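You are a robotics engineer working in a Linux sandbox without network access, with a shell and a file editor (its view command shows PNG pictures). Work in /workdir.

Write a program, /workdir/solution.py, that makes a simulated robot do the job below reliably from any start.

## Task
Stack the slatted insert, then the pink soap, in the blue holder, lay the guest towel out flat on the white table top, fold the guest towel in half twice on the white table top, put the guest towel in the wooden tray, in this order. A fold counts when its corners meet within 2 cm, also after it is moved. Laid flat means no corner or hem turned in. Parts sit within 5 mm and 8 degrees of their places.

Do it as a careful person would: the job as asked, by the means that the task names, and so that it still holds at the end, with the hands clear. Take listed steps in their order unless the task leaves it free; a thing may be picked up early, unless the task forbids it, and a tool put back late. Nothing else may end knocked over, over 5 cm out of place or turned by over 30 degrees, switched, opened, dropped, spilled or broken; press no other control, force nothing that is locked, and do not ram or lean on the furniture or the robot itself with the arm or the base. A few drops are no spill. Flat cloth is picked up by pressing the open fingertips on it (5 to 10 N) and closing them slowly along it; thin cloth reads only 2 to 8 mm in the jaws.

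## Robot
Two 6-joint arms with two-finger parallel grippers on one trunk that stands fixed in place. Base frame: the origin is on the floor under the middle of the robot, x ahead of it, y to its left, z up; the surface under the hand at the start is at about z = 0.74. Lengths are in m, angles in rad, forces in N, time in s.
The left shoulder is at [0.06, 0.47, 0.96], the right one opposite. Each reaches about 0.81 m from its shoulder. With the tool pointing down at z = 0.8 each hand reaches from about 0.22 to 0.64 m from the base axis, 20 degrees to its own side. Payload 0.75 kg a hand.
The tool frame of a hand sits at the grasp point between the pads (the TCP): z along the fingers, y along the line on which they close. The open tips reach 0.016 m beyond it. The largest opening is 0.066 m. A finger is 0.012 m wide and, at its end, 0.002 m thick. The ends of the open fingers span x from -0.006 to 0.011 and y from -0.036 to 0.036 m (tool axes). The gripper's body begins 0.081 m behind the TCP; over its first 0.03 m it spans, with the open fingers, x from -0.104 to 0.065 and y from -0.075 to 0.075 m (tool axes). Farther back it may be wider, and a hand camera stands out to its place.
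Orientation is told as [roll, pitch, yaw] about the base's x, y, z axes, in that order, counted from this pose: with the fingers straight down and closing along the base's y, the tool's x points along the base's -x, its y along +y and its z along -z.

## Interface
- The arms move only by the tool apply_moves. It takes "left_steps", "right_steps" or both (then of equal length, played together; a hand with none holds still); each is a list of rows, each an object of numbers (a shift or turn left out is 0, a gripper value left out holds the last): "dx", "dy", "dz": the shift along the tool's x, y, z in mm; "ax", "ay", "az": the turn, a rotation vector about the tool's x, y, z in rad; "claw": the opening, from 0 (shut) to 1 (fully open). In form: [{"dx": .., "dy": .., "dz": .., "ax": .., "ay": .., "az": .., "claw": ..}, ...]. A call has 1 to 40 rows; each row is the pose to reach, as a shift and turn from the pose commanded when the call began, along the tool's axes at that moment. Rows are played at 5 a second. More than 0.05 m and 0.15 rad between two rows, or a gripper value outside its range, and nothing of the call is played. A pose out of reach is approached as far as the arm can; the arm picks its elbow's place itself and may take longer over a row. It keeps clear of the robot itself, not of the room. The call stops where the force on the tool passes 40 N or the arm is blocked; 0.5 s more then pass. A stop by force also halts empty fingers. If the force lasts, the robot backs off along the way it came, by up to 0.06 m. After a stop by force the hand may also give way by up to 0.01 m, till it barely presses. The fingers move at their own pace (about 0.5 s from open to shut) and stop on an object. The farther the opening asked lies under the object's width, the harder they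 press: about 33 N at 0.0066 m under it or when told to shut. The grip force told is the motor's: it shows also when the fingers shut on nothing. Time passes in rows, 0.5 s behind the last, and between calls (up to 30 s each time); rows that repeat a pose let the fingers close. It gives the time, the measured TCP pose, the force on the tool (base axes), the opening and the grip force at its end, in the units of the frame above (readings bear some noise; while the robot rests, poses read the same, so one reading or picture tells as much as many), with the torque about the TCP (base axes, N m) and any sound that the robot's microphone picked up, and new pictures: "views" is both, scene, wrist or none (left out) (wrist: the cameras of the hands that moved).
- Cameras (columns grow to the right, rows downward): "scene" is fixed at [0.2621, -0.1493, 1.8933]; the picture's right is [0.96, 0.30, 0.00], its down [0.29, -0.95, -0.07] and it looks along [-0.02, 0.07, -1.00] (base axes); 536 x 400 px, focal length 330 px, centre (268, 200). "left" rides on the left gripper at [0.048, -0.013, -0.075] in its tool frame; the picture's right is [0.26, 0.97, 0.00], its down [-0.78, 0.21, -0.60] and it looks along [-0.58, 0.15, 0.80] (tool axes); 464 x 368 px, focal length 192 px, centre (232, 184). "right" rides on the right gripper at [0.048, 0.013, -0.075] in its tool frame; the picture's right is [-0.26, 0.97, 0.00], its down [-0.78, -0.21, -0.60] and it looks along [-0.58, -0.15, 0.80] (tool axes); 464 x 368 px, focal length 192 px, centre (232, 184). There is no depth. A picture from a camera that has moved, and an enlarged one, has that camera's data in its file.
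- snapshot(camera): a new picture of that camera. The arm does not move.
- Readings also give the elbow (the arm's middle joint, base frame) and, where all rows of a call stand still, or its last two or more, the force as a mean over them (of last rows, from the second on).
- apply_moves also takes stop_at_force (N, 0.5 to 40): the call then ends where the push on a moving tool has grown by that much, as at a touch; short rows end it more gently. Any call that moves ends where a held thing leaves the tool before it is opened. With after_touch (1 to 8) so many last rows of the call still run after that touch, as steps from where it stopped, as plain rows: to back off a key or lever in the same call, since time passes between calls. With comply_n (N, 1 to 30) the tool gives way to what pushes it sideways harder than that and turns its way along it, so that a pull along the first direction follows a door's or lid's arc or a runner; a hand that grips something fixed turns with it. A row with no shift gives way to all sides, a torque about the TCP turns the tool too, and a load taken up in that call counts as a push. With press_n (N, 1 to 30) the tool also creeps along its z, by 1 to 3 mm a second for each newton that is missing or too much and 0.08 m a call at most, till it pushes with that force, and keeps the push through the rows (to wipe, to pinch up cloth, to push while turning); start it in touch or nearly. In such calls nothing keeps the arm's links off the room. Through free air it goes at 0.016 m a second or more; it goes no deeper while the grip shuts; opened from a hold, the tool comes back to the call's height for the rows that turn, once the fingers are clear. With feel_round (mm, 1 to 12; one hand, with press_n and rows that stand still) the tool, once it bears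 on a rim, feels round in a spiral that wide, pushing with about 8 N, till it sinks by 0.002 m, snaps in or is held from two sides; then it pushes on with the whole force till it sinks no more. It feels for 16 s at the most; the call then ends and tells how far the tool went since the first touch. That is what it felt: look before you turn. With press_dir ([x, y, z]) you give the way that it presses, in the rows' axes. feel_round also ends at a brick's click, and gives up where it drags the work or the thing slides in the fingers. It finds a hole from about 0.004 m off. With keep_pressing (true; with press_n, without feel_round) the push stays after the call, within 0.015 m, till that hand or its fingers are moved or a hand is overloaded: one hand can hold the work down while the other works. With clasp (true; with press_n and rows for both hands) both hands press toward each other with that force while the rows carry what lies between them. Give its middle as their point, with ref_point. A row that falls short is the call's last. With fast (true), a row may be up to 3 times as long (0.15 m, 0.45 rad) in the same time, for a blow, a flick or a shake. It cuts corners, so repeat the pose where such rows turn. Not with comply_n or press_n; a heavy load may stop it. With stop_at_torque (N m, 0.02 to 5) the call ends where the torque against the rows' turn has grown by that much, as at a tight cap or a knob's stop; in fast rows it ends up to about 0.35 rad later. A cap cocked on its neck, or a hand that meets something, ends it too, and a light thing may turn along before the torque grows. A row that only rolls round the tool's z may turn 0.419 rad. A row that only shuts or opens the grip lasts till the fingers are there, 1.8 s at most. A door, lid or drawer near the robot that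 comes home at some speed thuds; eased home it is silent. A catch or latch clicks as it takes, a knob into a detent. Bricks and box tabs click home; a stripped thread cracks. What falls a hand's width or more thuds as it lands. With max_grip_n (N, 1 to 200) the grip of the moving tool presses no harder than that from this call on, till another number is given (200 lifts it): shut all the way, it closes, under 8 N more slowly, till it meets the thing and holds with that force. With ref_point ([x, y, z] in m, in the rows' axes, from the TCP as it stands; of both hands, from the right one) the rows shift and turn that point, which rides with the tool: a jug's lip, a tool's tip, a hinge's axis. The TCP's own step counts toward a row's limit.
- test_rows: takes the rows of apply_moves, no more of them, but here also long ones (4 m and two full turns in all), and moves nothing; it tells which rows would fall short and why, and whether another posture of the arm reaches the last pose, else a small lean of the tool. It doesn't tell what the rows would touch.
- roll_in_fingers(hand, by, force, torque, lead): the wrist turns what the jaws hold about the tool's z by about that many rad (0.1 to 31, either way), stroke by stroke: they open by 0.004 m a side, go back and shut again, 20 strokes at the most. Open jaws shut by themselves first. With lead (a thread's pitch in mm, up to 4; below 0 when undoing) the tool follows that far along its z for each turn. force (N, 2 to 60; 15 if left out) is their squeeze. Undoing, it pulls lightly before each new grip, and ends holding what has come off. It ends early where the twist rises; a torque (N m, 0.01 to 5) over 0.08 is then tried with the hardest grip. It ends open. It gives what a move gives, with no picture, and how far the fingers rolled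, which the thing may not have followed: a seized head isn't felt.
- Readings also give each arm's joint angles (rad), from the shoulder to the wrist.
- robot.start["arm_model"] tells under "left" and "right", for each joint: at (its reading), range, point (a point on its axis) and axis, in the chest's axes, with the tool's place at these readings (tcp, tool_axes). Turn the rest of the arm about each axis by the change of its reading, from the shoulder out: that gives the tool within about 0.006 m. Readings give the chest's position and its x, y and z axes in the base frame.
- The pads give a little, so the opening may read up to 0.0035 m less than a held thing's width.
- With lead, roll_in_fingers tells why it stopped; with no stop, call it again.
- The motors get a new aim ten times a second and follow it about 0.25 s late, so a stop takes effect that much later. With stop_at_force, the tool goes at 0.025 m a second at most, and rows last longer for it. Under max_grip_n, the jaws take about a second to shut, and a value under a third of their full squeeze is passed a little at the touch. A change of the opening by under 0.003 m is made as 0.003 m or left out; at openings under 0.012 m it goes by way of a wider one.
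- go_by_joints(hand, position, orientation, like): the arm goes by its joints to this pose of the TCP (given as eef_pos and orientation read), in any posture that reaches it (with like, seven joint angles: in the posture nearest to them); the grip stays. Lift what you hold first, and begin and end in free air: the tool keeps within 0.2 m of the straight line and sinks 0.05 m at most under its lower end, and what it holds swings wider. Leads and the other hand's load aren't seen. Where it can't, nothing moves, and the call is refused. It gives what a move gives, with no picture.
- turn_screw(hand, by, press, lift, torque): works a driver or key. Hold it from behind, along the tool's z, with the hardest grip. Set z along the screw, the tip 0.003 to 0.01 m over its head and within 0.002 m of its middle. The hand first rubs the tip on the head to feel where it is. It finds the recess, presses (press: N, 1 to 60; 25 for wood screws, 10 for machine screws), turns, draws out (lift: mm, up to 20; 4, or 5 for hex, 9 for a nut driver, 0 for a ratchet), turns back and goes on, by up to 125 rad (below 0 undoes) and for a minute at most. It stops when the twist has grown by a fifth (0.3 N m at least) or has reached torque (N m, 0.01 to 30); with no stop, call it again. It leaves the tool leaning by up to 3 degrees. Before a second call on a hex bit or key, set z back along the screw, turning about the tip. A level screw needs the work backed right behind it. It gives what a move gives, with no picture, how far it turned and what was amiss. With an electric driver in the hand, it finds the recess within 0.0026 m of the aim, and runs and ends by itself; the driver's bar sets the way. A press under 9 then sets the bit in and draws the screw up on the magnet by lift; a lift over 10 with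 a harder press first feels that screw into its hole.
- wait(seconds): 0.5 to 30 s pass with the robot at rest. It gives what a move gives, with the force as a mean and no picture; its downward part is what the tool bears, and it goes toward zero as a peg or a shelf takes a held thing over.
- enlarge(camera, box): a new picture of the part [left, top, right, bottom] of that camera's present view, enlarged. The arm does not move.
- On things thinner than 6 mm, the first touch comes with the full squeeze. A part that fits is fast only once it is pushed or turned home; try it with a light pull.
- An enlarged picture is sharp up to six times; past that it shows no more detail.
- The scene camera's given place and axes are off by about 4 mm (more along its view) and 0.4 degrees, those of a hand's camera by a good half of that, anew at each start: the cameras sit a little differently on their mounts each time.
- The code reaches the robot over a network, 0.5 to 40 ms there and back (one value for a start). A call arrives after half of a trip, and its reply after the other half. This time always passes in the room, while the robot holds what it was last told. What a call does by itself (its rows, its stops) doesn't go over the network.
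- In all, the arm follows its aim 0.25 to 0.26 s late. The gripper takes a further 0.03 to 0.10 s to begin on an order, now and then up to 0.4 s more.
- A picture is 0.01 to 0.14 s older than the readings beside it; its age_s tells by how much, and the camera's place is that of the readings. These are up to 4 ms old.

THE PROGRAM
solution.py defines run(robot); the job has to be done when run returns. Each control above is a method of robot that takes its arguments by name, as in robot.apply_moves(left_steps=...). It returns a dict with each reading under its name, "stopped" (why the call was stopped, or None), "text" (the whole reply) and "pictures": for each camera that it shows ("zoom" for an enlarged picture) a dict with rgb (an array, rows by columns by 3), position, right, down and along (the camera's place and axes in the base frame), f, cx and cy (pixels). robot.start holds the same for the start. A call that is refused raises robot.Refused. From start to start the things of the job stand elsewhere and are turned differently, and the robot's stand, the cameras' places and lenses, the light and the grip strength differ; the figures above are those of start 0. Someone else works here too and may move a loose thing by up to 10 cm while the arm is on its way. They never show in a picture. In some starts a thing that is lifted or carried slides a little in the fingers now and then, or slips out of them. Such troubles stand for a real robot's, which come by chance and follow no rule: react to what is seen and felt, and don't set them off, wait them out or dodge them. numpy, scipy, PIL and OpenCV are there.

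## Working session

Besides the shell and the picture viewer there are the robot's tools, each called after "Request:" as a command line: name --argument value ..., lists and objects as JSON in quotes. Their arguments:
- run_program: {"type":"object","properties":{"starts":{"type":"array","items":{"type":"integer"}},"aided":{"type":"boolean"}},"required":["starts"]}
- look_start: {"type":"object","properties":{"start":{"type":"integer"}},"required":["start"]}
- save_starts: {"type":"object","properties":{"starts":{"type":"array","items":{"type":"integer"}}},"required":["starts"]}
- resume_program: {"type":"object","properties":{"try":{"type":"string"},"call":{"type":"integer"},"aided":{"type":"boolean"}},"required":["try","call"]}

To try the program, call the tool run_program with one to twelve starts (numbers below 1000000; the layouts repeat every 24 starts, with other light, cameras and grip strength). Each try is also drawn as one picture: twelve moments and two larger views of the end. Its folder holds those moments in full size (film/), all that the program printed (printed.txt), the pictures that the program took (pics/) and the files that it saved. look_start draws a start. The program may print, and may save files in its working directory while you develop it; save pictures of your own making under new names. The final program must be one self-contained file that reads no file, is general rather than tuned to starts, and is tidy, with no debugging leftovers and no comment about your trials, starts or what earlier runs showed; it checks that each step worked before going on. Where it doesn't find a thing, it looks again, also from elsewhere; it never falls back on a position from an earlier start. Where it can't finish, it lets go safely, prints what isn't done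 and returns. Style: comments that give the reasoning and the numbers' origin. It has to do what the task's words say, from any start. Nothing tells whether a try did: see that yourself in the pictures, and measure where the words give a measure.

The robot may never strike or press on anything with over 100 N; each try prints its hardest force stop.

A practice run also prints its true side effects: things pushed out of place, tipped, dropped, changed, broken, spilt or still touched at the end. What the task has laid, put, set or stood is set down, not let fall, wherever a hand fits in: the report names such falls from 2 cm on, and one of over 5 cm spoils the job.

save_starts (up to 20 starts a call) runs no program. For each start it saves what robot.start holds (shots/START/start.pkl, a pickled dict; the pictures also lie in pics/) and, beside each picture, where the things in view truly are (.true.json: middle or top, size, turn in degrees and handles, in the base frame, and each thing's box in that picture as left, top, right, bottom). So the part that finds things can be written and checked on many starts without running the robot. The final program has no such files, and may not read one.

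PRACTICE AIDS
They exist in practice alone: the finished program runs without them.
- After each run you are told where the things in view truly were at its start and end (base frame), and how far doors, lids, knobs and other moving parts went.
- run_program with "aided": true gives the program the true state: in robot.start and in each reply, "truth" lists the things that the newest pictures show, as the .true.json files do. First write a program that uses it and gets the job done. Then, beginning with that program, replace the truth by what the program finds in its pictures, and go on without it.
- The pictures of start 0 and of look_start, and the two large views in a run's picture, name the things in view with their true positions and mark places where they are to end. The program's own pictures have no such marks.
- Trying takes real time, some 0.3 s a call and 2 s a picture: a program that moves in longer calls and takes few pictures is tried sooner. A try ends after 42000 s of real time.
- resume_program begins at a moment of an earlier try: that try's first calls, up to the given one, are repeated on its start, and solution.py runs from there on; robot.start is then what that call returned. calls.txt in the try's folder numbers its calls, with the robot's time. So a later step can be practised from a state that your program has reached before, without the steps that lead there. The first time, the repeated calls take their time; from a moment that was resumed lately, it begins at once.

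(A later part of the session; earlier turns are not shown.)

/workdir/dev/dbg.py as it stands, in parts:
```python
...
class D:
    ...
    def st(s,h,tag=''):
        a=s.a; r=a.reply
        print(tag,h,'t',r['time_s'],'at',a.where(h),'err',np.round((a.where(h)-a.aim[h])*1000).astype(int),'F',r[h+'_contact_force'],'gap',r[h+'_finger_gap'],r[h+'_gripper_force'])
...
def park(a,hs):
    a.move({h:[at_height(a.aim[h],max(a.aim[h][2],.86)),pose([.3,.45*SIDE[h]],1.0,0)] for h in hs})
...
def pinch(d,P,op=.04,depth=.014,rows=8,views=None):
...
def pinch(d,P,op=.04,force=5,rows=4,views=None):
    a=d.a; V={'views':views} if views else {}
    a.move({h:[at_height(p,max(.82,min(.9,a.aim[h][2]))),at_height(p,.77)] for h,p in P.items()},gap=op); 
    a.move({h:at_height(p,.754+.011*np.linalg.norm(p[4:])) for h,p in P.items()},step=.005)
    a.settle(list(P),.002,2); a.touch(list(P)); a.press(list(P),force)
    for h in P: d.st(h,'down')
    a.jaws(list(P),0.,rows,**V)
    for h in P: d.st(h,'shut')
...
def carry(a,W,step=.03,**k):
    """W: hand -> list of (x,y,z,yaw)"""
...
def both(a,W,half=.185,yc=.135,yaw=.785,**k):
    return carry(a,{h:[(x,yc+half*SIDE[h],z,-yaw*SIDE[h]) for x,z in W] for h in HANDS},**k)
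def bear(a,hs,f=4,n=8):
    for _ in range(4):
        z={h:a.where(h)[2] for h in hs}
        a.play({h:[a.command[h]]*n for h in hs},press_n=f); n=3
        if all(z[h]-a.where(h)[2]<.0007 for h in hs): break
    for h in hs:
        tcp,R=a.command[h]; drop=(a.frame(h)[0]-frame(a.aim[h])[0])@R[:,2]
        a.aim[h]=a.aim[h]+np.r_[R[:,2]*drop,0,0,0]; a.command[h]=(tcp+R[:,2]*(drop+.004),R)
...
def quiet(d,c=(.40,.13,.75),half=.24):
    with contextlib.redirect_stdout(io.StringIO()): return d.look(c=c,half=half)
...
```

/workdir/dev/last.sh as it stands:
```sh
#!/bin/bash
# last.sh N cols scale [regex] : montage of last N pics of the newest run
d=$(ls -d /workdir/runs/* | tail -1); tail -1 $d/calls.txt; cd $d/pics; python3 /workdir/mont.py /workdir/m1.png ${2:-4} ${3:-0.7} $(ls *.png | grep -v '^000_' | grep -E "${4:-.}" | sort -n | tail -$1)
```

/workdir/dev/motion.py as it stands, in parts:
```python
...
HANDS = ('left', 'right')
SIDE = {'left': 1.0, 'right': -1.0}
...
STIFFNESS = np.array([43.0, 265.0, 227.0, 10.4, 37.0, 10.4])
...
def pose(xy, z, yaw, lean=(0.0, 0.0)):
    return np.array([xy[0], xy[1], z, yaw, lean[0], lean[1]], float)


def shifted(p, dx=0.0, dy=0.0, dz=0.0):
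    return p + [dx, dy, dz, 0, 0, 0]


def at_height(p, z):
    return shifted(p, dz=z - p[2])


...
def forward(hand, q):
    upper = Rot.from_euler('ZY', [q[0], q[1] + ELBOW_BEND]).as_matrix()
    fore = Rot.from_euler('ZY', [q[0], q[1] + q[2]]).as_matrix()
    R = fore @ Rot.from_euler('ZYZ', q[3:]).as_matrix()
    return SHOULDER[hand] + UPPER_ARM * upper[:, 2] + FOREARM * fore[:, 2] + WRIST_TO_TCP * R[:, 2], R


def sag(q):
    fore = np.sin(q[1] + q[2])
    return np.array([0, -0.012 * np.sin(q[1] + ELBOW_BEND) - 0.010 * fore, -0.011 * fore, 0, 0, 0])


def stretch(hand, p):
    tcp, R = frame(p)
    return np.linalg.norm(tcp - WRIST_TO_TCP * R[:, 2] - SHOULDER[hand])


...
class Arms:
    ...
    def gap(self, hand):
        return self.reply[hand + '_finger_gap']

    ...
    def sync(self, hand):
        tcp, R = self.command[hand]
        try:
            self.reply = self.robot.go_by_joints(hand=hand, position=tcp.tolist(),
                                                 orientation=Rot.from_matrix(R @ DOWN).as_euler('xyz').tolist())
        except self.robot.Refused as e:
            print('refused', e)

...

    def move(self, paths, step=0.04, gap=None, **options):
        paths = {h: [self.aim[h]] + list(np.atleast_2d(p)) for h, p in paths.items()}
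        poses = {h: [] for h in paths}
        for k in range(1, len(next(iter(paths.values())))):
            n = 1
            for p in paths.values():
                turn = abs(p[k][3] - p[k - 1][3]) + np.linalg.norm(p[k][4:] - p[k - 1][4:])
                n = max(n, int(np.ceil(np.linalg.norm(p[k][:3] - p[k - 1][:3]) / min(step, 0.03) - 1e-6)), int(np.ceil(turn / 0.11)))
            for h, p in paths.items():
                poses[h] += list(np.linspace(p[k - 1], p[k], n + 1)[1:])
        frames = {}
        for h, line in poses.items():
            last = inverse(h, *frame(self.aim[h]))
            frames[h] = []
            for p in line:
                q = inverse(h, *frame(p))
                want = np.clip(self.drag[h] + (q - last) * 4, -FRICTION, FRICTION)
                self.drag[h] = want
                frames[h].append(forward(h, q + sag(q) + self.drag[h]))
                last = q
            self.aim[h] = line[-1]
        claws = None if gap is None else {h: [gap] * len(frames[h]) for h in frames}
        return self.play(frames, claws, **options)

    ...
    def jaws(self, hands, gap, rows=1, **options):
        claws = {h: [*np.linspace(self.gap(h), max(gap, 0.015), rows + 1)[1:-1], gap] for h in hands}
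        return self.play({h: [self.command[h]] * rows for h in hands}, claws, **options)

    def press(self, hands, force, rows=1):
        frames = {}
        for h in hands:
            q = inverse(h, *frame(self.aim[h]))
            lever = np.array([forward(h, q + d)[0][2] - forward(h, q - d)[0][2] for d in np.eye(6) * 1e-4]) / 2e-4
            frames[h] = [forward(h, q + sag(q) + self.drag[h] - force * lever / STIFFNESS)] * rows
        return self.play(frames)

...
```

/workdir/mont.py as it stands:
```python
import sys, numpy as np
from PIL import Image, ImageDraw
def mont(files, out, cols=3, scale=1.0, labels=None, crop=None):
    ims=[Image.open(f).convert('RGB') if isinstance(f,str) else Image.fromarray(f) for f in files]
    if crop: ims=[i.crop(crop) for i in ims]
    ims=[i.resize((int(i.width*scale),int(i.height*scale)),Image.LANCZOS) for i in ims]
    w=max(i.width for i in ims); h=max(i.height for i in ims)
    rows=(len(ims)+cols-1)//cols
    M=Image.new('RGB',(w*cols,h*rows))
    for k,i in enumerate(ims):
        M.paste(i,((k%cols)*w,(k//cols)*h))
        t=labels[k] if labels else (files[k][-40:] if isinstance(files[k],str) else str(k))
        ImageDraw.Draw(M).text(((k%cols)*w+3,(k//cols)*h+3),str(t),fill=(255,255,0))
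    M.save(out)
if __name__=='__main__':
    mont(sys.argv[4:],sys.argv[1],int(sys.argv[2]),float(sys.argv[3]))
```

View /workdir/m1.png

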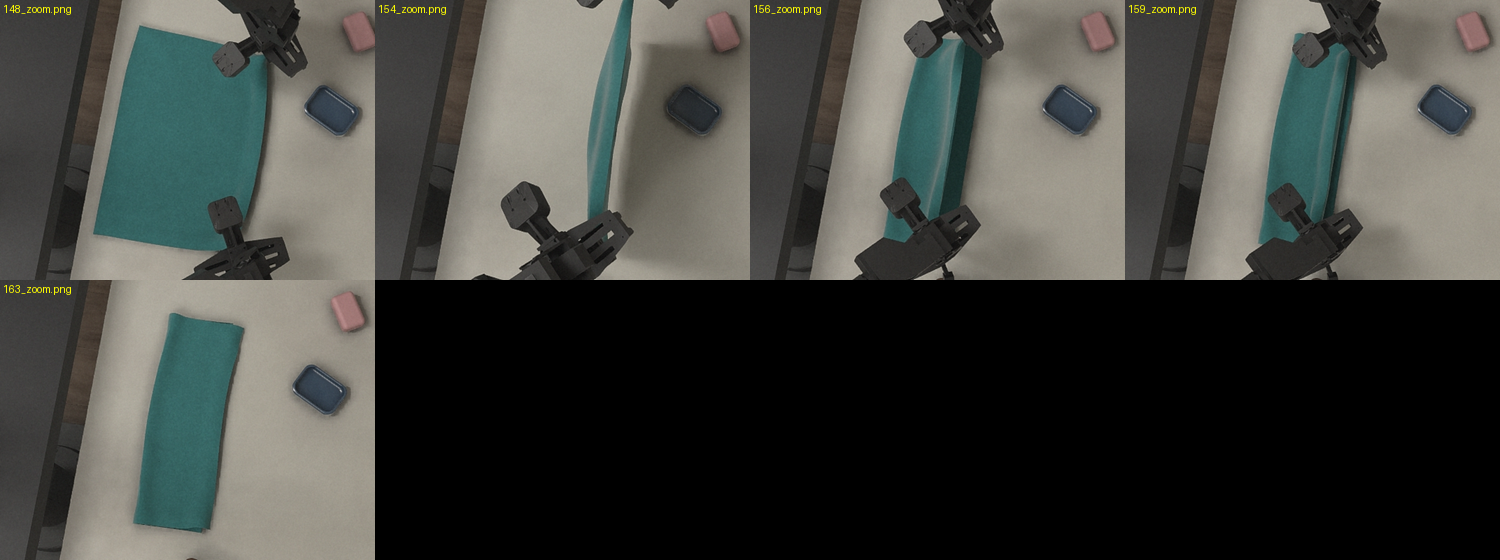

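```bash
cd /workdir && python3 - <<'E'
s=open('dev/motion.py').read()
s=s.replace("def move(self, paths, step=0.04, gap=None, **options):","def move(self, paths, step=0.04, gap=None, force=0.0, **options):")
s=s.replace("frames[h].append(forward(h, q + sag(q) + self.drag[h]))","frames[h].append(forward(h, q + sag(q) + self.drag[h] + (yielding(h, q, force) if force else 0)))")
s=s.replace("""            lever = np.array([forward(h, q + d)[0][2] - forward(h, q - d)[0][2] for d in np.eye(6) * 1e-4]) / 2e-4
            frames[h] = [forward(h, q + sag(q) + self.drag[h] - force * lever / STIFFNESS)] * rows""","""            frames[h] = [forward(h, q + sag(q) + self.drag[h] + yielding(h, q, force))] * rows""")
s=s.replace("def stretch(hand, p):","""def yielding(hand, q, force):
    lever = np.array([forward(hand, q + d)[0][2] - forward(hand, q - d)[0][2] for d in np.eye(6) * 1e-4]) / 2e-4
    return -force * lever / STIFFNESS


def stretch(hand, p):""")
open('dev/motion.py','w').write(s)
E
cat > solution.py <<'E'
import sys; sys.path.insert(0,'/workdir/dev')
from dbg import *
def run(robot):
    a=Arms(robot); d=D(a); L,R='left','right'
    for h in HANDS: a.sync(h)
    def look(t=''):
        C=quiet(d); print(t,(C*1000).round().astype(int).tolist(),d.truth['guest towel']['top_z']); return C
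    C=look()
    P={L:pose(C[3,:2]+[-.05,-.04],.746,0),R:pose(C[2,:2]+[-.05,.04],.746,0)}
    a.move({h:[at_height(p,.85),at_height(p,.775)] for h,p in P.items()},gap=.02)
    a.move({h:at_height(p,.755) for h,p in P.items()},step=.005)
    a.bear(HANDS,2)
    for h in HANDS: d.st(h)
    look('pressed')
    a.move({h:shifted(a.aim[h],dx=-.018) for h in HANDS},step=.003,force=2,views='wrist')
    for h in HANDS: d.st(h)
    look('wiped')
    a.move({h:shifted(a.aim[h],dz=.03) for h in HANDS},step=.01,views='wrist'); park(a,HANDS); look('end')
E
```

```text
(no output)
```

Request:
resume_program --try "029_start3" --call 133 --aided true

```text
start 3: the program ran to its end; ended at 235 s after 17 calls; force stops 0; side effects: none; picture: runs/031_start3/film.png
truly, at the start (base frame, m): soap holder middle [0.629, 0.221, 0.748], turned -28.0 degrees; slatted insert middle [0.513, 0.506, 0.748], turned 166.0 degrees; guest soap middle [0.664, 0.379, 0.753], turned 119.0 degrees; guest towel middle [0.306, 0.349, 0.761], its own corners [[0.305, 0.44, 0.743], [0.262, 0.318, 0.743], [0.317, 0.212, 0.743], [0.381, 0.451, 0.743]], 28% lying open; white table top top [0.57, 0.03, 0.74], turned -90.0 degrees; towel tray top [0.564, -0.248, 0.746], turned -107.0 degrees; wooden tray middle [0.564, -0.248, 0.751], turned -107.0 degrees
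truly, at the end (base frame, m): soap holder middle [0.629, 0.221, 0.748], turned -28.0 degrees; slatted insert middle [0.513, 0.506, 0.748], turned 166.0 degrees; guest soap middle [0.664, 0.379, 0.753], turned 119.0 degrees; guest towel middle [0.384, 0.127, 0.747], its own corners [[0.441, 0.326, 0.743], [0.436, -0.073, 0.747], [0.453, -0.066, 0.743], [0.46, 0.321, 0.743]], 51% lying open; white table top top [0.57, 0.03, 0.74], turned -90.0 degrees; towel tray top [0.564, -0.248, 0.746], turned -107.0 degrees; wooden tray middle [0.564, -0.248, 0.751], turned -107.0 degrees
 [[454, 328, 743], [453, -69, 748], [465, -61, 743], [474, 322, 743]] 0.76
 left t 228.3 at [ 0.421  0.282  0.747  0.003 -0.007  0.002] err [-3  0  1  3 -7  2] F [-3.3, 0.3, 4.8] gap 0.0192 0.0
 right t 228.3 at [ 0.412 -0.022  0.746  0.005 -0.003 -0.002] err [-3 -1  1  5 -3 -2] F [-3.6, -2.9, 3.6] gap 0.0192 0.0
pressed [[452, 329, 743], [452, -70, 748], [466, -62, 743], [472, 323, 743]] 0.76
 left t 230.0 at [ 0.41   0.282  0.747  0.009  0.009 -0.006] err [ 4  0  1  9  9 -6] F [4.0, -0.1, 2.7] gap 0.0192 0.1
 right t 230.0 at [ 0.401 -0.023  0.746 -0.01   0.007  0.011] err [  4  -2   0 -10   7  11] F [5.2, 5.4, 2.8] gap 0.0192 0.1
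wiped [[441, 329, 743], [442, -71, 747], [458, -63, 743], [461, 323, 743]] 0.76
end [[441, 326, 743], [436, -73, 747], [453, -66, 743], [460, 321, 743]] 0.76
```

```bash
cd /workdir && dev/last.sh 7 4 0.9
```

```text
150 235.5 s enlarge
```

View /workdir/m1.png

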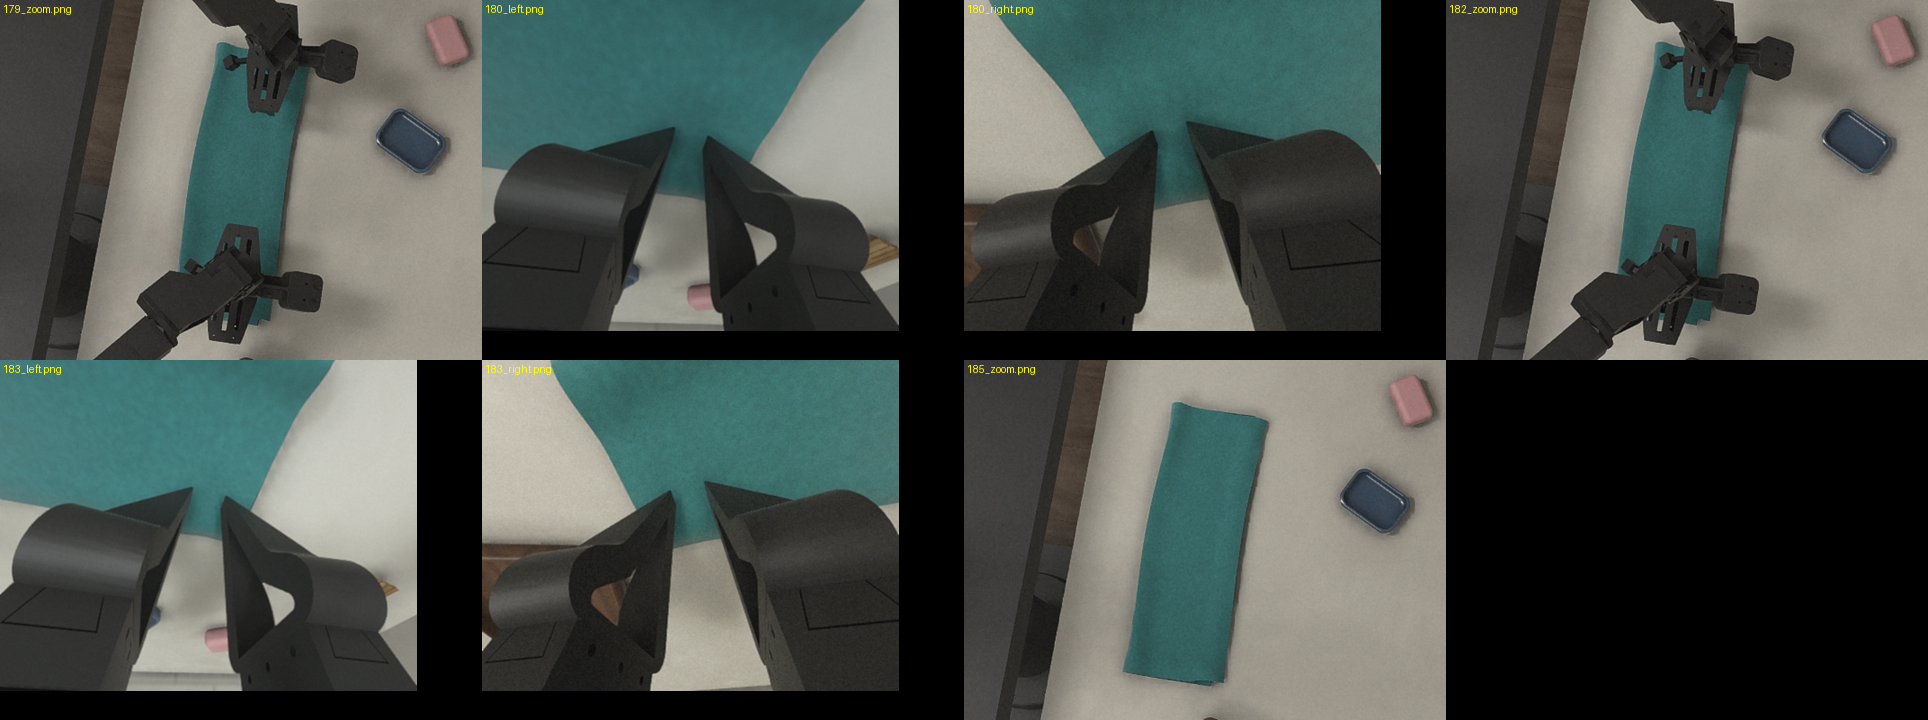

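```bash
cd /workdir; ls runs/029_start3/pics/*.png | tail -12; cd runs/029_start3/pics; python3 /workdir/mont.py /workdir/m1.png 3 1.1 $(ls 15[5-9]*.png 16[0-2]*.png)
```

```text
runs/029_start3/pics/148_zoom.png
runs/029_start3/pics/149_scene.png
runs/029_start3/pics/154_zoom.png
runs/029_start3/pics/155_left.png
runs/029_start3/pics/155_right.png
runs/029_start3/pics/156_zoom.png
runs/029_start3/pics/157_left.png
runs/029_start3/pics/157_right.png
runs/029_start3/pics/159_zoom.png
runs/029_start3/pics/163_zoom.pngls: cannot access '16[0-2]*.png': No such file or directory
```

View /workdir/m1.png

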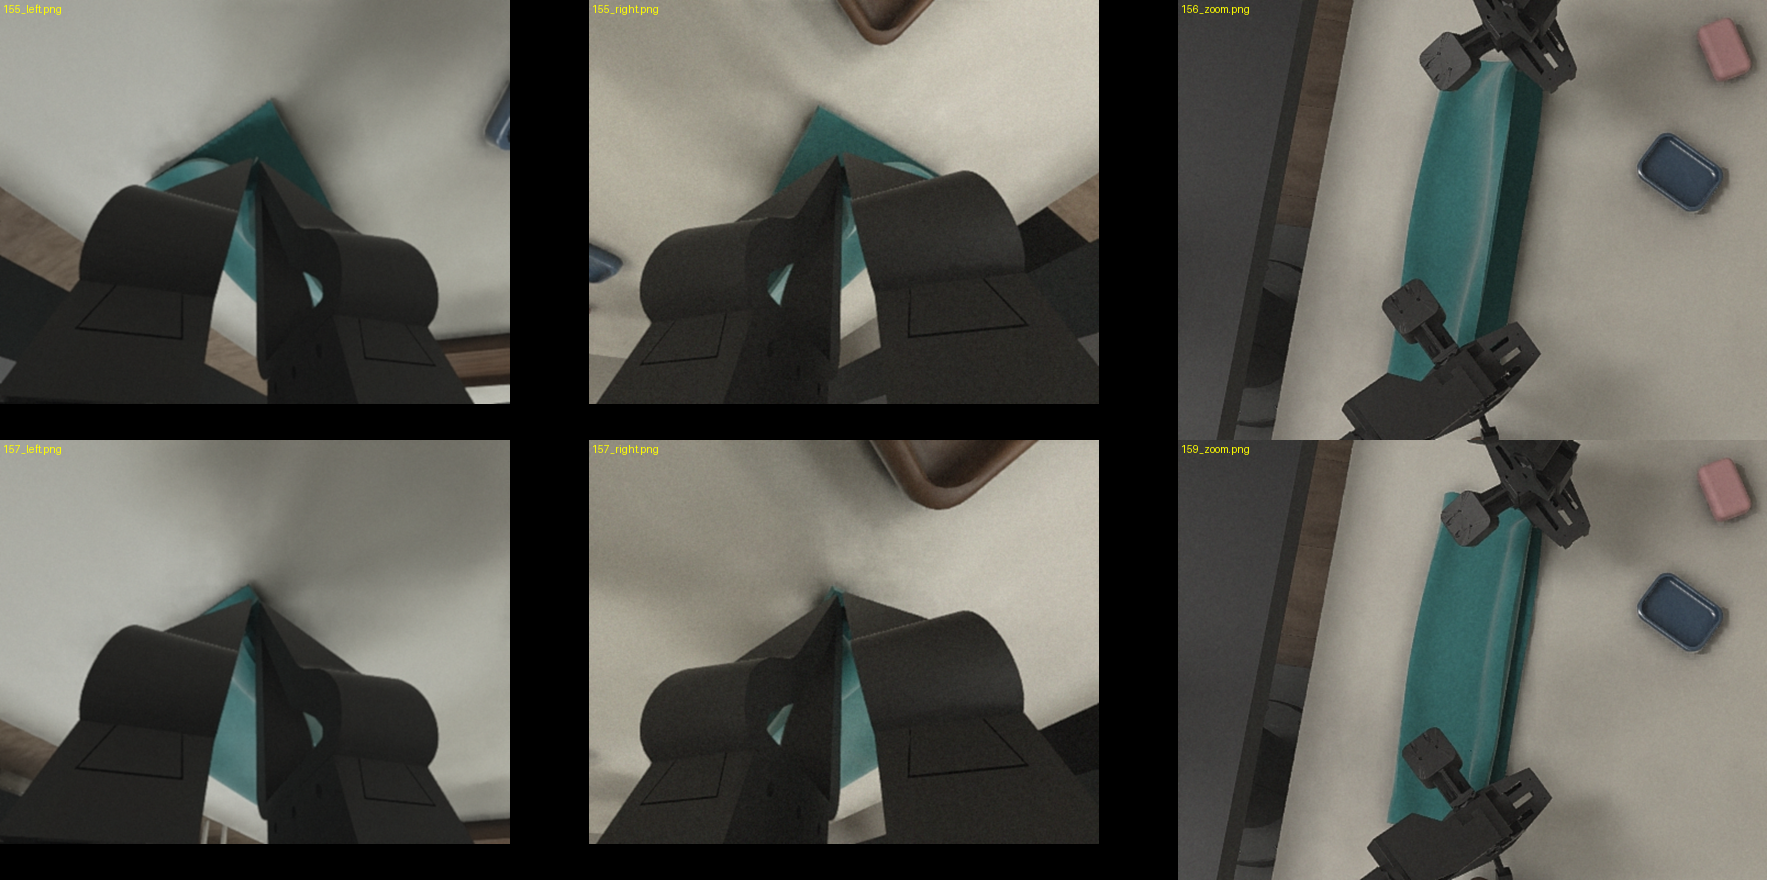

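```bash
cd /workdir && cat >> dev/dbg.py <<'E'
def variant(V):
    import os
    f='/workdir/dev/counter'; n=int(open(f).read()) if os.path.exists(f) else 0
    open(f,'w').write(str(n+1)); print('variant',n,V[n%len(V)]); return V[n%len(V)]
def mm(v): return (np.asarray(v)*1000).round().astype(int).tolist()
E
rm -f dev/counter; cat > solution.py <<'E'
import sys; sys.path.insert(0,'/workdir/dev')
from dbg import *
def run(robot):
    a=Arms(robot); d=D(a); L,R='left','right'
    for h in HANDS: a.sync(h)
    half,yaw=variant([(.18,2.356),(.183,2.75),(.183,1.9)])
    kw=dict(half=half,yc=.128,yaw=yaw)
    both(a,[(.48,.82),(.42,1.03),(.50,1.03)],**kw); robot.wait(seconds=1)
    both(a,[(.50,1.01),(.38,.95),(.335,.89),(.345,.85),(.38,.825),(.41,.81)],**kw)
    C=quiet(d); print('half',mm(C))
    K={L:(0,3),R:(1,2)}
    yc=C[:2,1].mean()
    T={h:np.array([C[K[h][0],0]-.018,yc+SIDE[h]*half]) for h in HANDS}
    carry(a,{h:[(*T[h],.785,a.aim[h][3]),(*T[h],.756,a.aim[h][3])] for h in HANDS},step=.01)
    C=quiet(d); print('held',[mm(C[j]-C[i]) for i,j in K.values()])
    a.jaws(HANDS,.04,1); a.move({h:shifted(a.aim[h],dz=.03) for h in HANDS},step=.01); park(a,HANDS)
    C=quiet(d); print('end',[mm(C[j]-C[i]) for i,j in K.values()],mm(C[:2]))
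E
```

```text
(no output)
```

Request:
resume_program --try "029_start3" --call 119 --aided true

```text
start 3: the program ran to its end; ended at 217 s after 13 calls; force stops 0; side effects: none; picture: runs/032_start3/film.png
truly, at the start (base frame, m): soap holder middle [0.629, 0.221, 0.748], turned -28.0 degrees; slatted insert middle [0.513, 0.506, 0.748], turned 166.0 degrees; guest soap middle [0.664, 0.379, 0.753], turned 119.0 degrees; guest towel middle [0.306, 0.349, 0.761], its own corners [[0.305, 0.44, 0.743], [0.262, 0.318, 0.743], [0.317, 0.212, 0.743], [0.381, 0.451, 0.743]], 28% lying open; white table top top [0.57, 0.03, 0.74], turned -90.0 degrees; towel tray top [0.564, -0.248, 0.746], turned -107.0 degrees; wooden tray middle [0.564, -0.248, 0.751], turned -107.0 degrees
truly, at the end (base frame, m): soap holder middle [0.629, 0.221, 0.748], turned -28.0 degrees; slatted insert middle [0.513, 0.506, 0.748], turned 166.0 degrees; guest soap middle [0.664, 0.379, 0.753], turned 119.0 degrees; guest towel middle [0.387, 0.133, 0.747], its own corners [[0.457, 0.331, 0.743], [0.456, -0.066, 0.75], [0.435, -0.059, 0.75], [0.448, 0.325, 0.756]], 54% lying open; white table top top [0.57, 0.03, 0.74], turned -90.0 degrees; towel tray top [0.564, -0.248, 0.746], turned -107.0 degrees; wooden tray middle [0.564, -0.248, 0.751], turned -107.0 degrees
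variant 0 (0.18, 2.356)
half [[459, 330, 743], [457, -65, 750], [411, -58, 812], [420, 316, 812]]
held [[-10, -11, 14], [-18, 9, 1]]
end [[-9, -6, 13], [-21, 7, 0]] [[457, 331, 743], [456, -66, 750]]
```

Request:
resume_program --try "029_start3" --call 119 --aided true

```text
start 3: the program ran to its end; ended at 220 s after 13 calls; force stops 0; side effects: none; picture: runs/033_start3/film.png
truly, at the start (base frame, m): soap holder middle [0.629, 0.221, 0.748], turned -28.0 degrees; slatted insert middle [0.513, 0.506, 0.748], turned 166.0 degrees; guest soap middle [0.664, 0.379, 0.753], turned 119.0 degrees; guest towel middle [0.306, 0.349, 0.761], its own corners [[0.305, 0.44, 0.743], [0.262, 0.318, 0.743], [0.317, 0.212, 0.743], [0.381, 0.451, 0.743]], 28% lying open; white table top top [0.57, 0.03, 0.74], turned -90.0 degrees; towel tray top [0.564, -0.248, 0.746], turned -107.0 degrees; wooden tray middle [0.564, -0.248, 0.751], turned -107.0 degrees
truly, at the end (base frame, m): soap holder middle [0.629, 0.221, 0.748], turned -28.0 degrees; slatted insert middle [0.513, 0.506, 0.748], turned 166.0 degrees; guest soap middle [0.664, 0.379, 0.753], turned 119.0 degrees; guest towel middle [0.385, 0.132, 0.748], its own corners [[0.445, 0.332, 0.743], [0.456, -0.064, 0.75], [0.435, -0.058, 0.748], [0.447, 0.323, 0.753]], 51% lying open; white table top top [0.57, 0.03, 0.74], turned -90.0 degrees; towel tray top [0.564, -0.248, 0.746], turned -107.0 degrees; wooden tray middle [0.564, -0.248, 0.751], turned -107.0 degrees
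variant 1 (0.183, 2.75)
half [[447, 331, 743], [457, -64, 750], [411, -59, 813], [422, 314, 812]]
held [[-8, -12, 14], [-17, 9, 5]]
end [[2, -9, 10], [-21, 6, -2]] [[445, 332, 743], [456, -64, 750]]
```

Request:
resume_program --try "029_start3" --call 119 --aided true

```text
start 3: the program ran to its end; ended at 217 s after 13 calls; force stops 0; side effects: none; picture: runs/034_start3/film.png
truly, at the start (base frame, m): soap holder middle [0.629, 0.221, 0.748], turned -28.0 degrees; slatted insert middle [0.513, 0.506, 0.748], turned 166.0 degrees; guest soap middle [0.664, 0.379, 0.753], turned 119.0 degrees; guest towel middle [0.306, 0.349, 0.761], its own corners [[0.305, 0.44, 0.743], [0.262, 0.318, 0.743], [0.317, 0.212, 0.743], [0.381, 0.451, 0.743]], 28% lying open; white table top top [0.57, 0.03, 0.74], turned -90.0 degrees; towel tray top [0.564, -0.248, 0.746], turned -107.0 degrees; wooden tray middle [0.564, -0.248, 0.751], turned -107.0 degrees
truly, at the end (base frame, m): soap holder middle [0.629, 0.221, 0.748], turned -28.0 degrees; slatted insert middle [0.513, 0.506, 0.748], turned 166.0 degrees; guest soap middle [0.664, 0.379, 0.753], turned 119.0 degrees; guest towel middle [0.399, 0.134, 0.746], its own corners [[0.469, 0.331, 0.743], [0.467, -0.065, 0.747], [0.459, -0.058, 0.751], [0.462, 0.328, 0.749]], 54% lying open; white table top top [0.57, 0.03, 0.74], turned -90.0 degrees; towel tray top [0.564, -0.248, 0.746], turned -107.0 degrees; wooden tray middle [0.564, -0.248, 0.751], turned -107.0 degrees
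variant 2 (0.183, 1.9)
half [[469, 330, 743], [466, -65, 750], [410, -61, 812], [416, 321, 812]]
held [[-15, -5, 14], [-18, 6, 4]]
end [[-7, -3, 6], [-8, 7, 4]] [[469, 331, 743], [467, -65, 747]]
```

```bash
cd /workdir && cat > dev/lastn.sh <<'E'
#!/bin/bash
# lastn.sh RUNS N scale [regex] : one row per run, last N pics
f=""; for d in $(ls -d /workdir/runs/* | tail -$1); do for p in $(ls $d/pics | grep png$ | grep -v '^000_' | grep -E "${4:-.}" | sort -n | tail -$2); do f="$f $d/pics/$p"; done; done
python3 /workdir/mont.py /workdir/m1.png ${5:-$2} ${3:-0.7} $f
E
chmod +x dev/lastn.sh; dev/lastn.sh 3 3 0.8
```

```text
(no output)
```

View /workdir/m1.png

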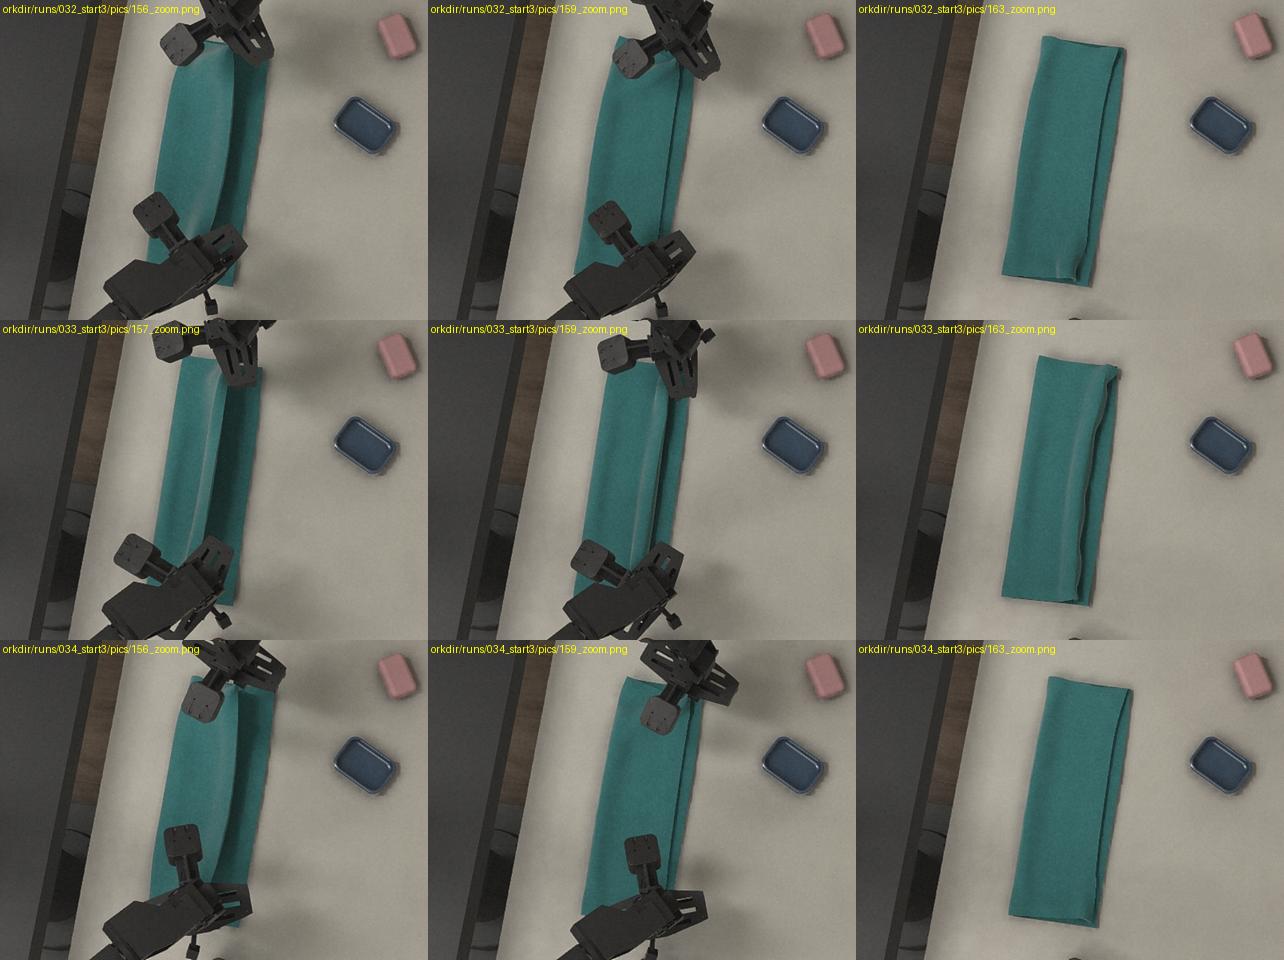

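```bash
cd /workdir && rm -f dev/counter; sed -i 's/half,yaw=variant.*/half,yaw=variant([(.185,1.9),(.185,1.6)])/; s/,0\]-.018,yc/,0]-(.010 if yaw>1.8 else .006),yc/' solution.py
```

```text
(no output)
```

Request:
resume_program --try "029_start3" --call 119 --aided true

```text
start 3: the program ran to its end; ended at 217 s after 13 calls; force stops 0; side effects: none; picture: runs/035_start3/film.png
truly, at the start (base frame, m): soap holder middle [0.629, 0.221, 0.748], turned -28.0 degrees; slatted insert middle [0.513, 0.506, 0.748], turned 166.0 degrees; guest soap middle [0.664, 0.379, 0.753], turned 119.0 degrees; guest towel middle [0.306, 0.349, 0.761], its own corners [[0.305, 0.44, 0.743], [0.262, 0.318, 0.743], [0.317, 0.212, 0.743], [0.381, 0.451, 0.743]], 28% lying open; white table top top [0.57, 0.03, 0.74], turned -90.0 degrees; towel tray top [0.564, -0.248, 0.746], turned -107.0 degrees; wooden tray middle [0.564, -0.248, 0.751], turned -107.0 degrees
truly, at the end (base frame, m): soap holder middle [0.629, 0.221, 0.748], turned -28.0 degrees; slatted insert middle [0.513, 0.506, 0.748], turned 166.0 degrees; guest soap middle [0.664, 0.379, 0.753], turned 119.0 degrees; guest towel middle [0.402, 0.134, 0.746], its own corners [[0.466, 0.332, 0.743], [0.467, -0.065, 0.744], [0.464, -0.06, 0.749], [0.47, 0.327, 0.751]], 53% lying open; white table top top [0.57, 0.03, 0.74], turned -90.0 degrees; towel tray top [0.564, -0.248, 0.746], turned -107.0 degrees; wooden tray middle [0.564, -0.248, 0.751], turned -107.0 degrees
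variant 0 (0.185, 1.9)
half [[468, 330, 743], [465, -65, 750], [410, -64, 812], [416, 324, 812]]
held [[-6, -3, 13], [-11, 4, 7]]
end [[4, -5, 8], [-3, 5, 5]] [[466, 332, 743], [467, -65, 744]]
```

Request:
resume_program --try "029_start3" --call 119 --aided true

```text
start 3: the program ran to its end; ended at 217 s after 13 calls; force stops 0; side effects: none; picture: runs/036_start3/film.png
truly, at the start (base frame, m): soap holder middle [0.629, 0.221, 0.748], turned -28.0 degrees; slatted insert middle [0.513, 0.506, 0.748], turned 166.0 degrees; guest soap middle [0.664, 0.379, 0.753], turned 119.0 degrees; guest towel middle [0.306, 0.349, 0.761], its own corners [[0.305, 0.44, 0.743], [0.262, 0.318, 0.743], [0.317, 0.212, 0.743], [0.381, 0.451, 0.743]], 28% lying open; white table top top [0.57, 0.03, 0.74], turned -90.0 degrees; towel tray top [0.564, -0.248, 0.746], turned -107.0 degrees; wooden tray middle [0.564, -0.248, 0.751], turned -107.0 degrees
truly, at the end (base frame, m): soap holder middle [0.629, 0.221, 0.748], turned -28.0 degrees; slatted insert middle [0.513, 0.506, 0.748], turned 166.0 degrees; guest soap middle [0.664, 0.379, 0.753], turned 119.0 degrees; guest towel middle [0.409, 0.137, 0.747], its own corners [[0.469, 0.334, 0.743], [0.472, -0.063, 0.744], [0.476, -0.056, 0.748], [0.47, 0.328, 0.752]], 51% lying open; white table top top [0.57, 0.03, 0.74], turned -90.0 degrees; towel tray top [0.564, -0.248, 0.746], turned -107.0 degrees; wooden tray middle [0.564, -0.248, 0.751], turned -107.0 degrees
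variant 1 (0.185, 1.6)
half [[470, 333, 743], [470, -62, 750], [409, -63, 812], [413, 324, 812]]
held [[-6, -2, 14], [-2, 9, 12]]
end [[1, -6, 9], [4, 7, 4]] [[469, 334, 743], [472, -63, 744]]
```

```bash
cd /workdir && dev/lastn.sh 2 3 0.7; tail -qn1 runs/03[56]*/calls.txt
```

```text
132 217.0 s enlarge
132 217.4 s enlarge
```

View /workdir/m1.png

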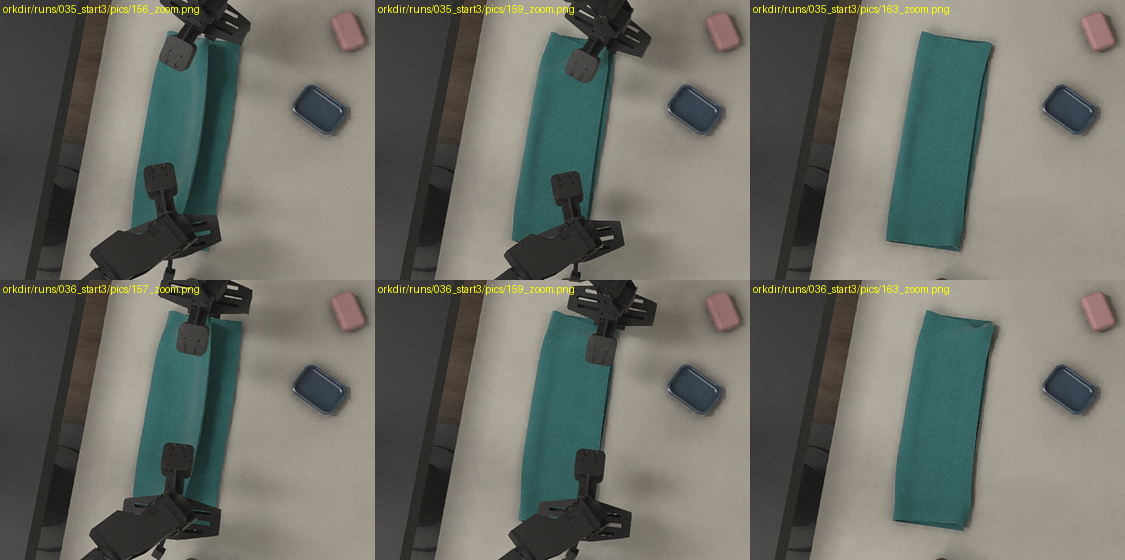

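```bash
cd /workdir
rm -f dev/counter; cat > solution.py <<'E'
import sys; sys.path.insert(0,'/workdir/dev')
from dbg import *
def run(robot):
    a=Arms(robot); d=D(a); L,R='left','right'
    for h in HANDS: a.sync(h)
    kind,tilt=variant([('mid',.7),('mid',0),('corner',0)])
    C=quiet(d); y0=C[1,1]; y1=C[3,1]
    a.move({R:pose([.42,-.22],.84,1.57,[0,.5])})
    if kind=='mid':
        x=.408; yaws=np.full(6,-1.57)
        pinch(d,{L:pose([x,y1-.014],.746,-1.57,[0,-tilt])},op=.055,f=7,grip=15)
    else:
        x=C[0,0]-.014; yaws=np.linspace(.785,-.785,6)
        pinch(d,{L:pose([x,y1-.013],.74,.785)},op=.064,f=6,grip=15)
    W=[(y1-.035,.80),(y1-.09,.86),(y1-.17,.88),(y0+.14,.87),(y0+.08,.84),(y0+.04,.79)]
    carry(a,{L:[(x,y,z,w) for (y,z),w in zip(W,yaws)]},views='wrist'); robot.snapshot(camera=R)
    C=quiet(d); print('held',mm(C-C[1]),mm(C[1]),a.gap(L))
    a.jaws([L],.05,1); a.move({L:shifted(a.aim[L],dz=.04)},step=.01); robot.snapshot(camera=R); park(a,HANDS)
    C=quiet(d); print('end',mm(C-C[1]),mm(C[1]),d.truth['guest towel']['top_z'])
E
```

```text
(no output)
```

Request:
resume_program --try "035_start3" --call 132 --aided true

```text
start 3: the program ran to its end; ended at 252 s after 20 calls; force stops 0; side effects: none; picture: runs/037_start3/film.png
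truly, at the start (base frame, m): soap holder middle [0.629, 0.221, 0.748], turned -28.0 degrees; slatted insert middle [0.513, 0.506, 0.748], turned 166.0 degrees; guest soap middle [0.664, 0.379, 0.753], turned 119.0 degrees; guest towel middle [0.306, 0.349, 0.761], its own corners [[0.305, 0.44, 0.743], [0.262, 0.318, 0.743], [0.317, 0.212, 0.743], [0.381, 0.451, 0.743]], 28% lying open; white table top top [0.57, 0.03, 0.74], turned -90.0 degrees; towel tray top [0.564, -0.248, 0.746], turned -107.0 degrees; wooden tray middle [0.564, -0.248, 0.751], turned -107.0 degrees
truly, at the end (base frame, m): soap holder middle [0.629, 0.221, 0.748], turned -28.0 degrees; slatted insert middle [0.513, 0.506, 0.748], turned 166.0 degrees; guest soap middle [0.664, 0.379, 0.753], turned 119.0 degrees; guest towel middle [0.408, 0.031, 0.752], its own corners [[0.49, -0.049, 0.764], [0.467, -0.063, 0.743], [0.47, -0.058, 0.748], [0.484, -0.065, 0.75]], 29% lying open; white table top top [0.57, 0.03, 0.74], turned -90.0 degrees; towel tray top [0.564, -0.248, 0.746], turned -107.0 degrees; wooden tray middle [0.564, -0.248, 0.751], turned -107.0 degrees
variant 0 ('mid', 0.7)
pinch left e[2 1] z13.3 F13 gap14.4 11N
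held [[-27, 94, 25], [0, 0, 0], [-2, 5, 6], [-9, 61, 64]] [467, -63, 743] 0.0104
end [[23, 14, 21], [0, 0, 0], [3, 5, 5], [17, -2, 7]] [467, -63, 743] 0.773
```

Request:
resume_program --try "035_start3" --call 132 --aided true

```text
start 3: the program ran to its end; ended at 247 s after 20 calls; force stops 0; side effects: none; picture: runs/038_start3/film.png
truly, at the start (base frame, m): soap holder middle [0.629, 0.221, 0.748], turned -28.0 degrees; slatted insert middle [0.513, 0.506, 0.748], turned 166.0 degrees; guest soap middle [0.664, 0.379, 0.753], turned 119.0 degrees; guest towel middle [0.306, 0.349, 0.761], its own corners [[0.305, 0.44, 0.743], [0.262, 0.318, 0.743], [0.317, 0.212, 0.743], [0.381, 0.451, 0.743]], 28% lying open; white table top top [0.57, 0.03, 0.74], turned -90.0 degrees; towel tray top [0.564, -0.248, 0.746], turned -107.0 degrees; wooden tray middle [0.564, -0.248, 0.751], turned -107.0 degrees
truly, at the end (base frame, m): soap holder middle [0.629, 0.221, 0.748], turned -28.0 degrees; slatted insert middle [0.513, 0.506, 0.748], turned 166.0 degrees; guest soap middle [0.664, 0.379, 0.753], turned 119.0 degrees; guest towel middle [0.402, 0.007, 0.752], its own corners [[0.469, -0.102, 0.753], [0.467, -0.064, 0.743], [0.47, -0.058, 0.748], [0.461, -0.113, 0.751]], 30% lying open; white table top top [0.57, 0.03, 0.74], turned -90.0 degrees; towel tray top [0.564, -0.248, 0.746], turned -107.0 degrees; wooden tray middle [0.564, -0.248, 0.751], turned -107.0 degrees
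variant 1 ('mid', 0)
pinch left e[-2  0] z6.2 F9 gap5.9 18N
held [[-20, 74, 23], [0, 0, 0], [3, 5, 5], [-7, 58, 37]] [467, -64, 743] 0.0056
end [[2, -38, 10], [0, 0, 0], [3, 6, 5], [-6, -49, 8]] [467, -64, 743] 0.773
```

Request:
resume_program --try "035_start3" --call 132 --aided true

```text
start 3: the program ran to its end; ended at 247 s after 19 calls; force stops 0; side effects: none; picture: runs/039_start3/film.png
truly, at the start (base frame, m): soap holder middle [0.629, 0.221, 0.748], turned -28.0 degrees; slatted insert middle [0.513, 0.506, 0.748], turned 166.0 degrees; guest soap middle [0.664, 0.379, 0.753], turned 119.0 degrees; guest towel middle [0.306, 0.349, 0.761], its own corners [[0.305, 0.44, 0.743], [0.262, 0.318, 0.743], [0.317, 0.212, 0.743], [0.381, 0.451, 0.743]], 28% lying open; white table top top [0.57, 0.03, 0.74], turned -90.0 degrees; towel tray top [0.564, -0.248, 0.746], turned -107.0 degrees; wooden tray middle [0.564, -0.248, 0.751], turned -107.0 degrees
truly, at the end (base frame, m): soap holder middle [0.629, 0.221, 0.748], turned -28.0 degrees; slatted insert middle [0.513, 0.506, 0.748], turned 166.0 degrees; guest soap middle [0.664, 0.379, 0.753], turned 119.0 degrees; guest towel middle [0.408, 0.042, 0.756], its own corners [[0.454, -0.067, 0.765], [0.478, -0.046, 0.743], [0.477, -0.042, 0.749], [0.441, -0.069, 0.767]], 25% lying open; white table top top [0.57, 0.03, 0.74], turned -90.0 degrees; towel tray top [0.564, -0.248, 0.746], turned -107.0 degrees; wooden tray middle [0.564, -0.248, 0.751], turned -107.0 degrees
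variant 2 ('corner', 0)
pinch left e[-2 -1] z4.4 F4 gap8.9 14N
held [[-1, 11, 66], [0, 0, 0], [-1, 4, 6], [-15, 5, 70]] [477, -46, 743] 0.0085
end [[-24, -21, 22], [0, 0, 0], [-1, 4, 6], [-37, -23, 24]] [478, -46, 743] 0.79
```

```bash
cd /workdir && dev/lastn.sh 3 4 0.8 'right|zoom'
```

```text
(no output)
```

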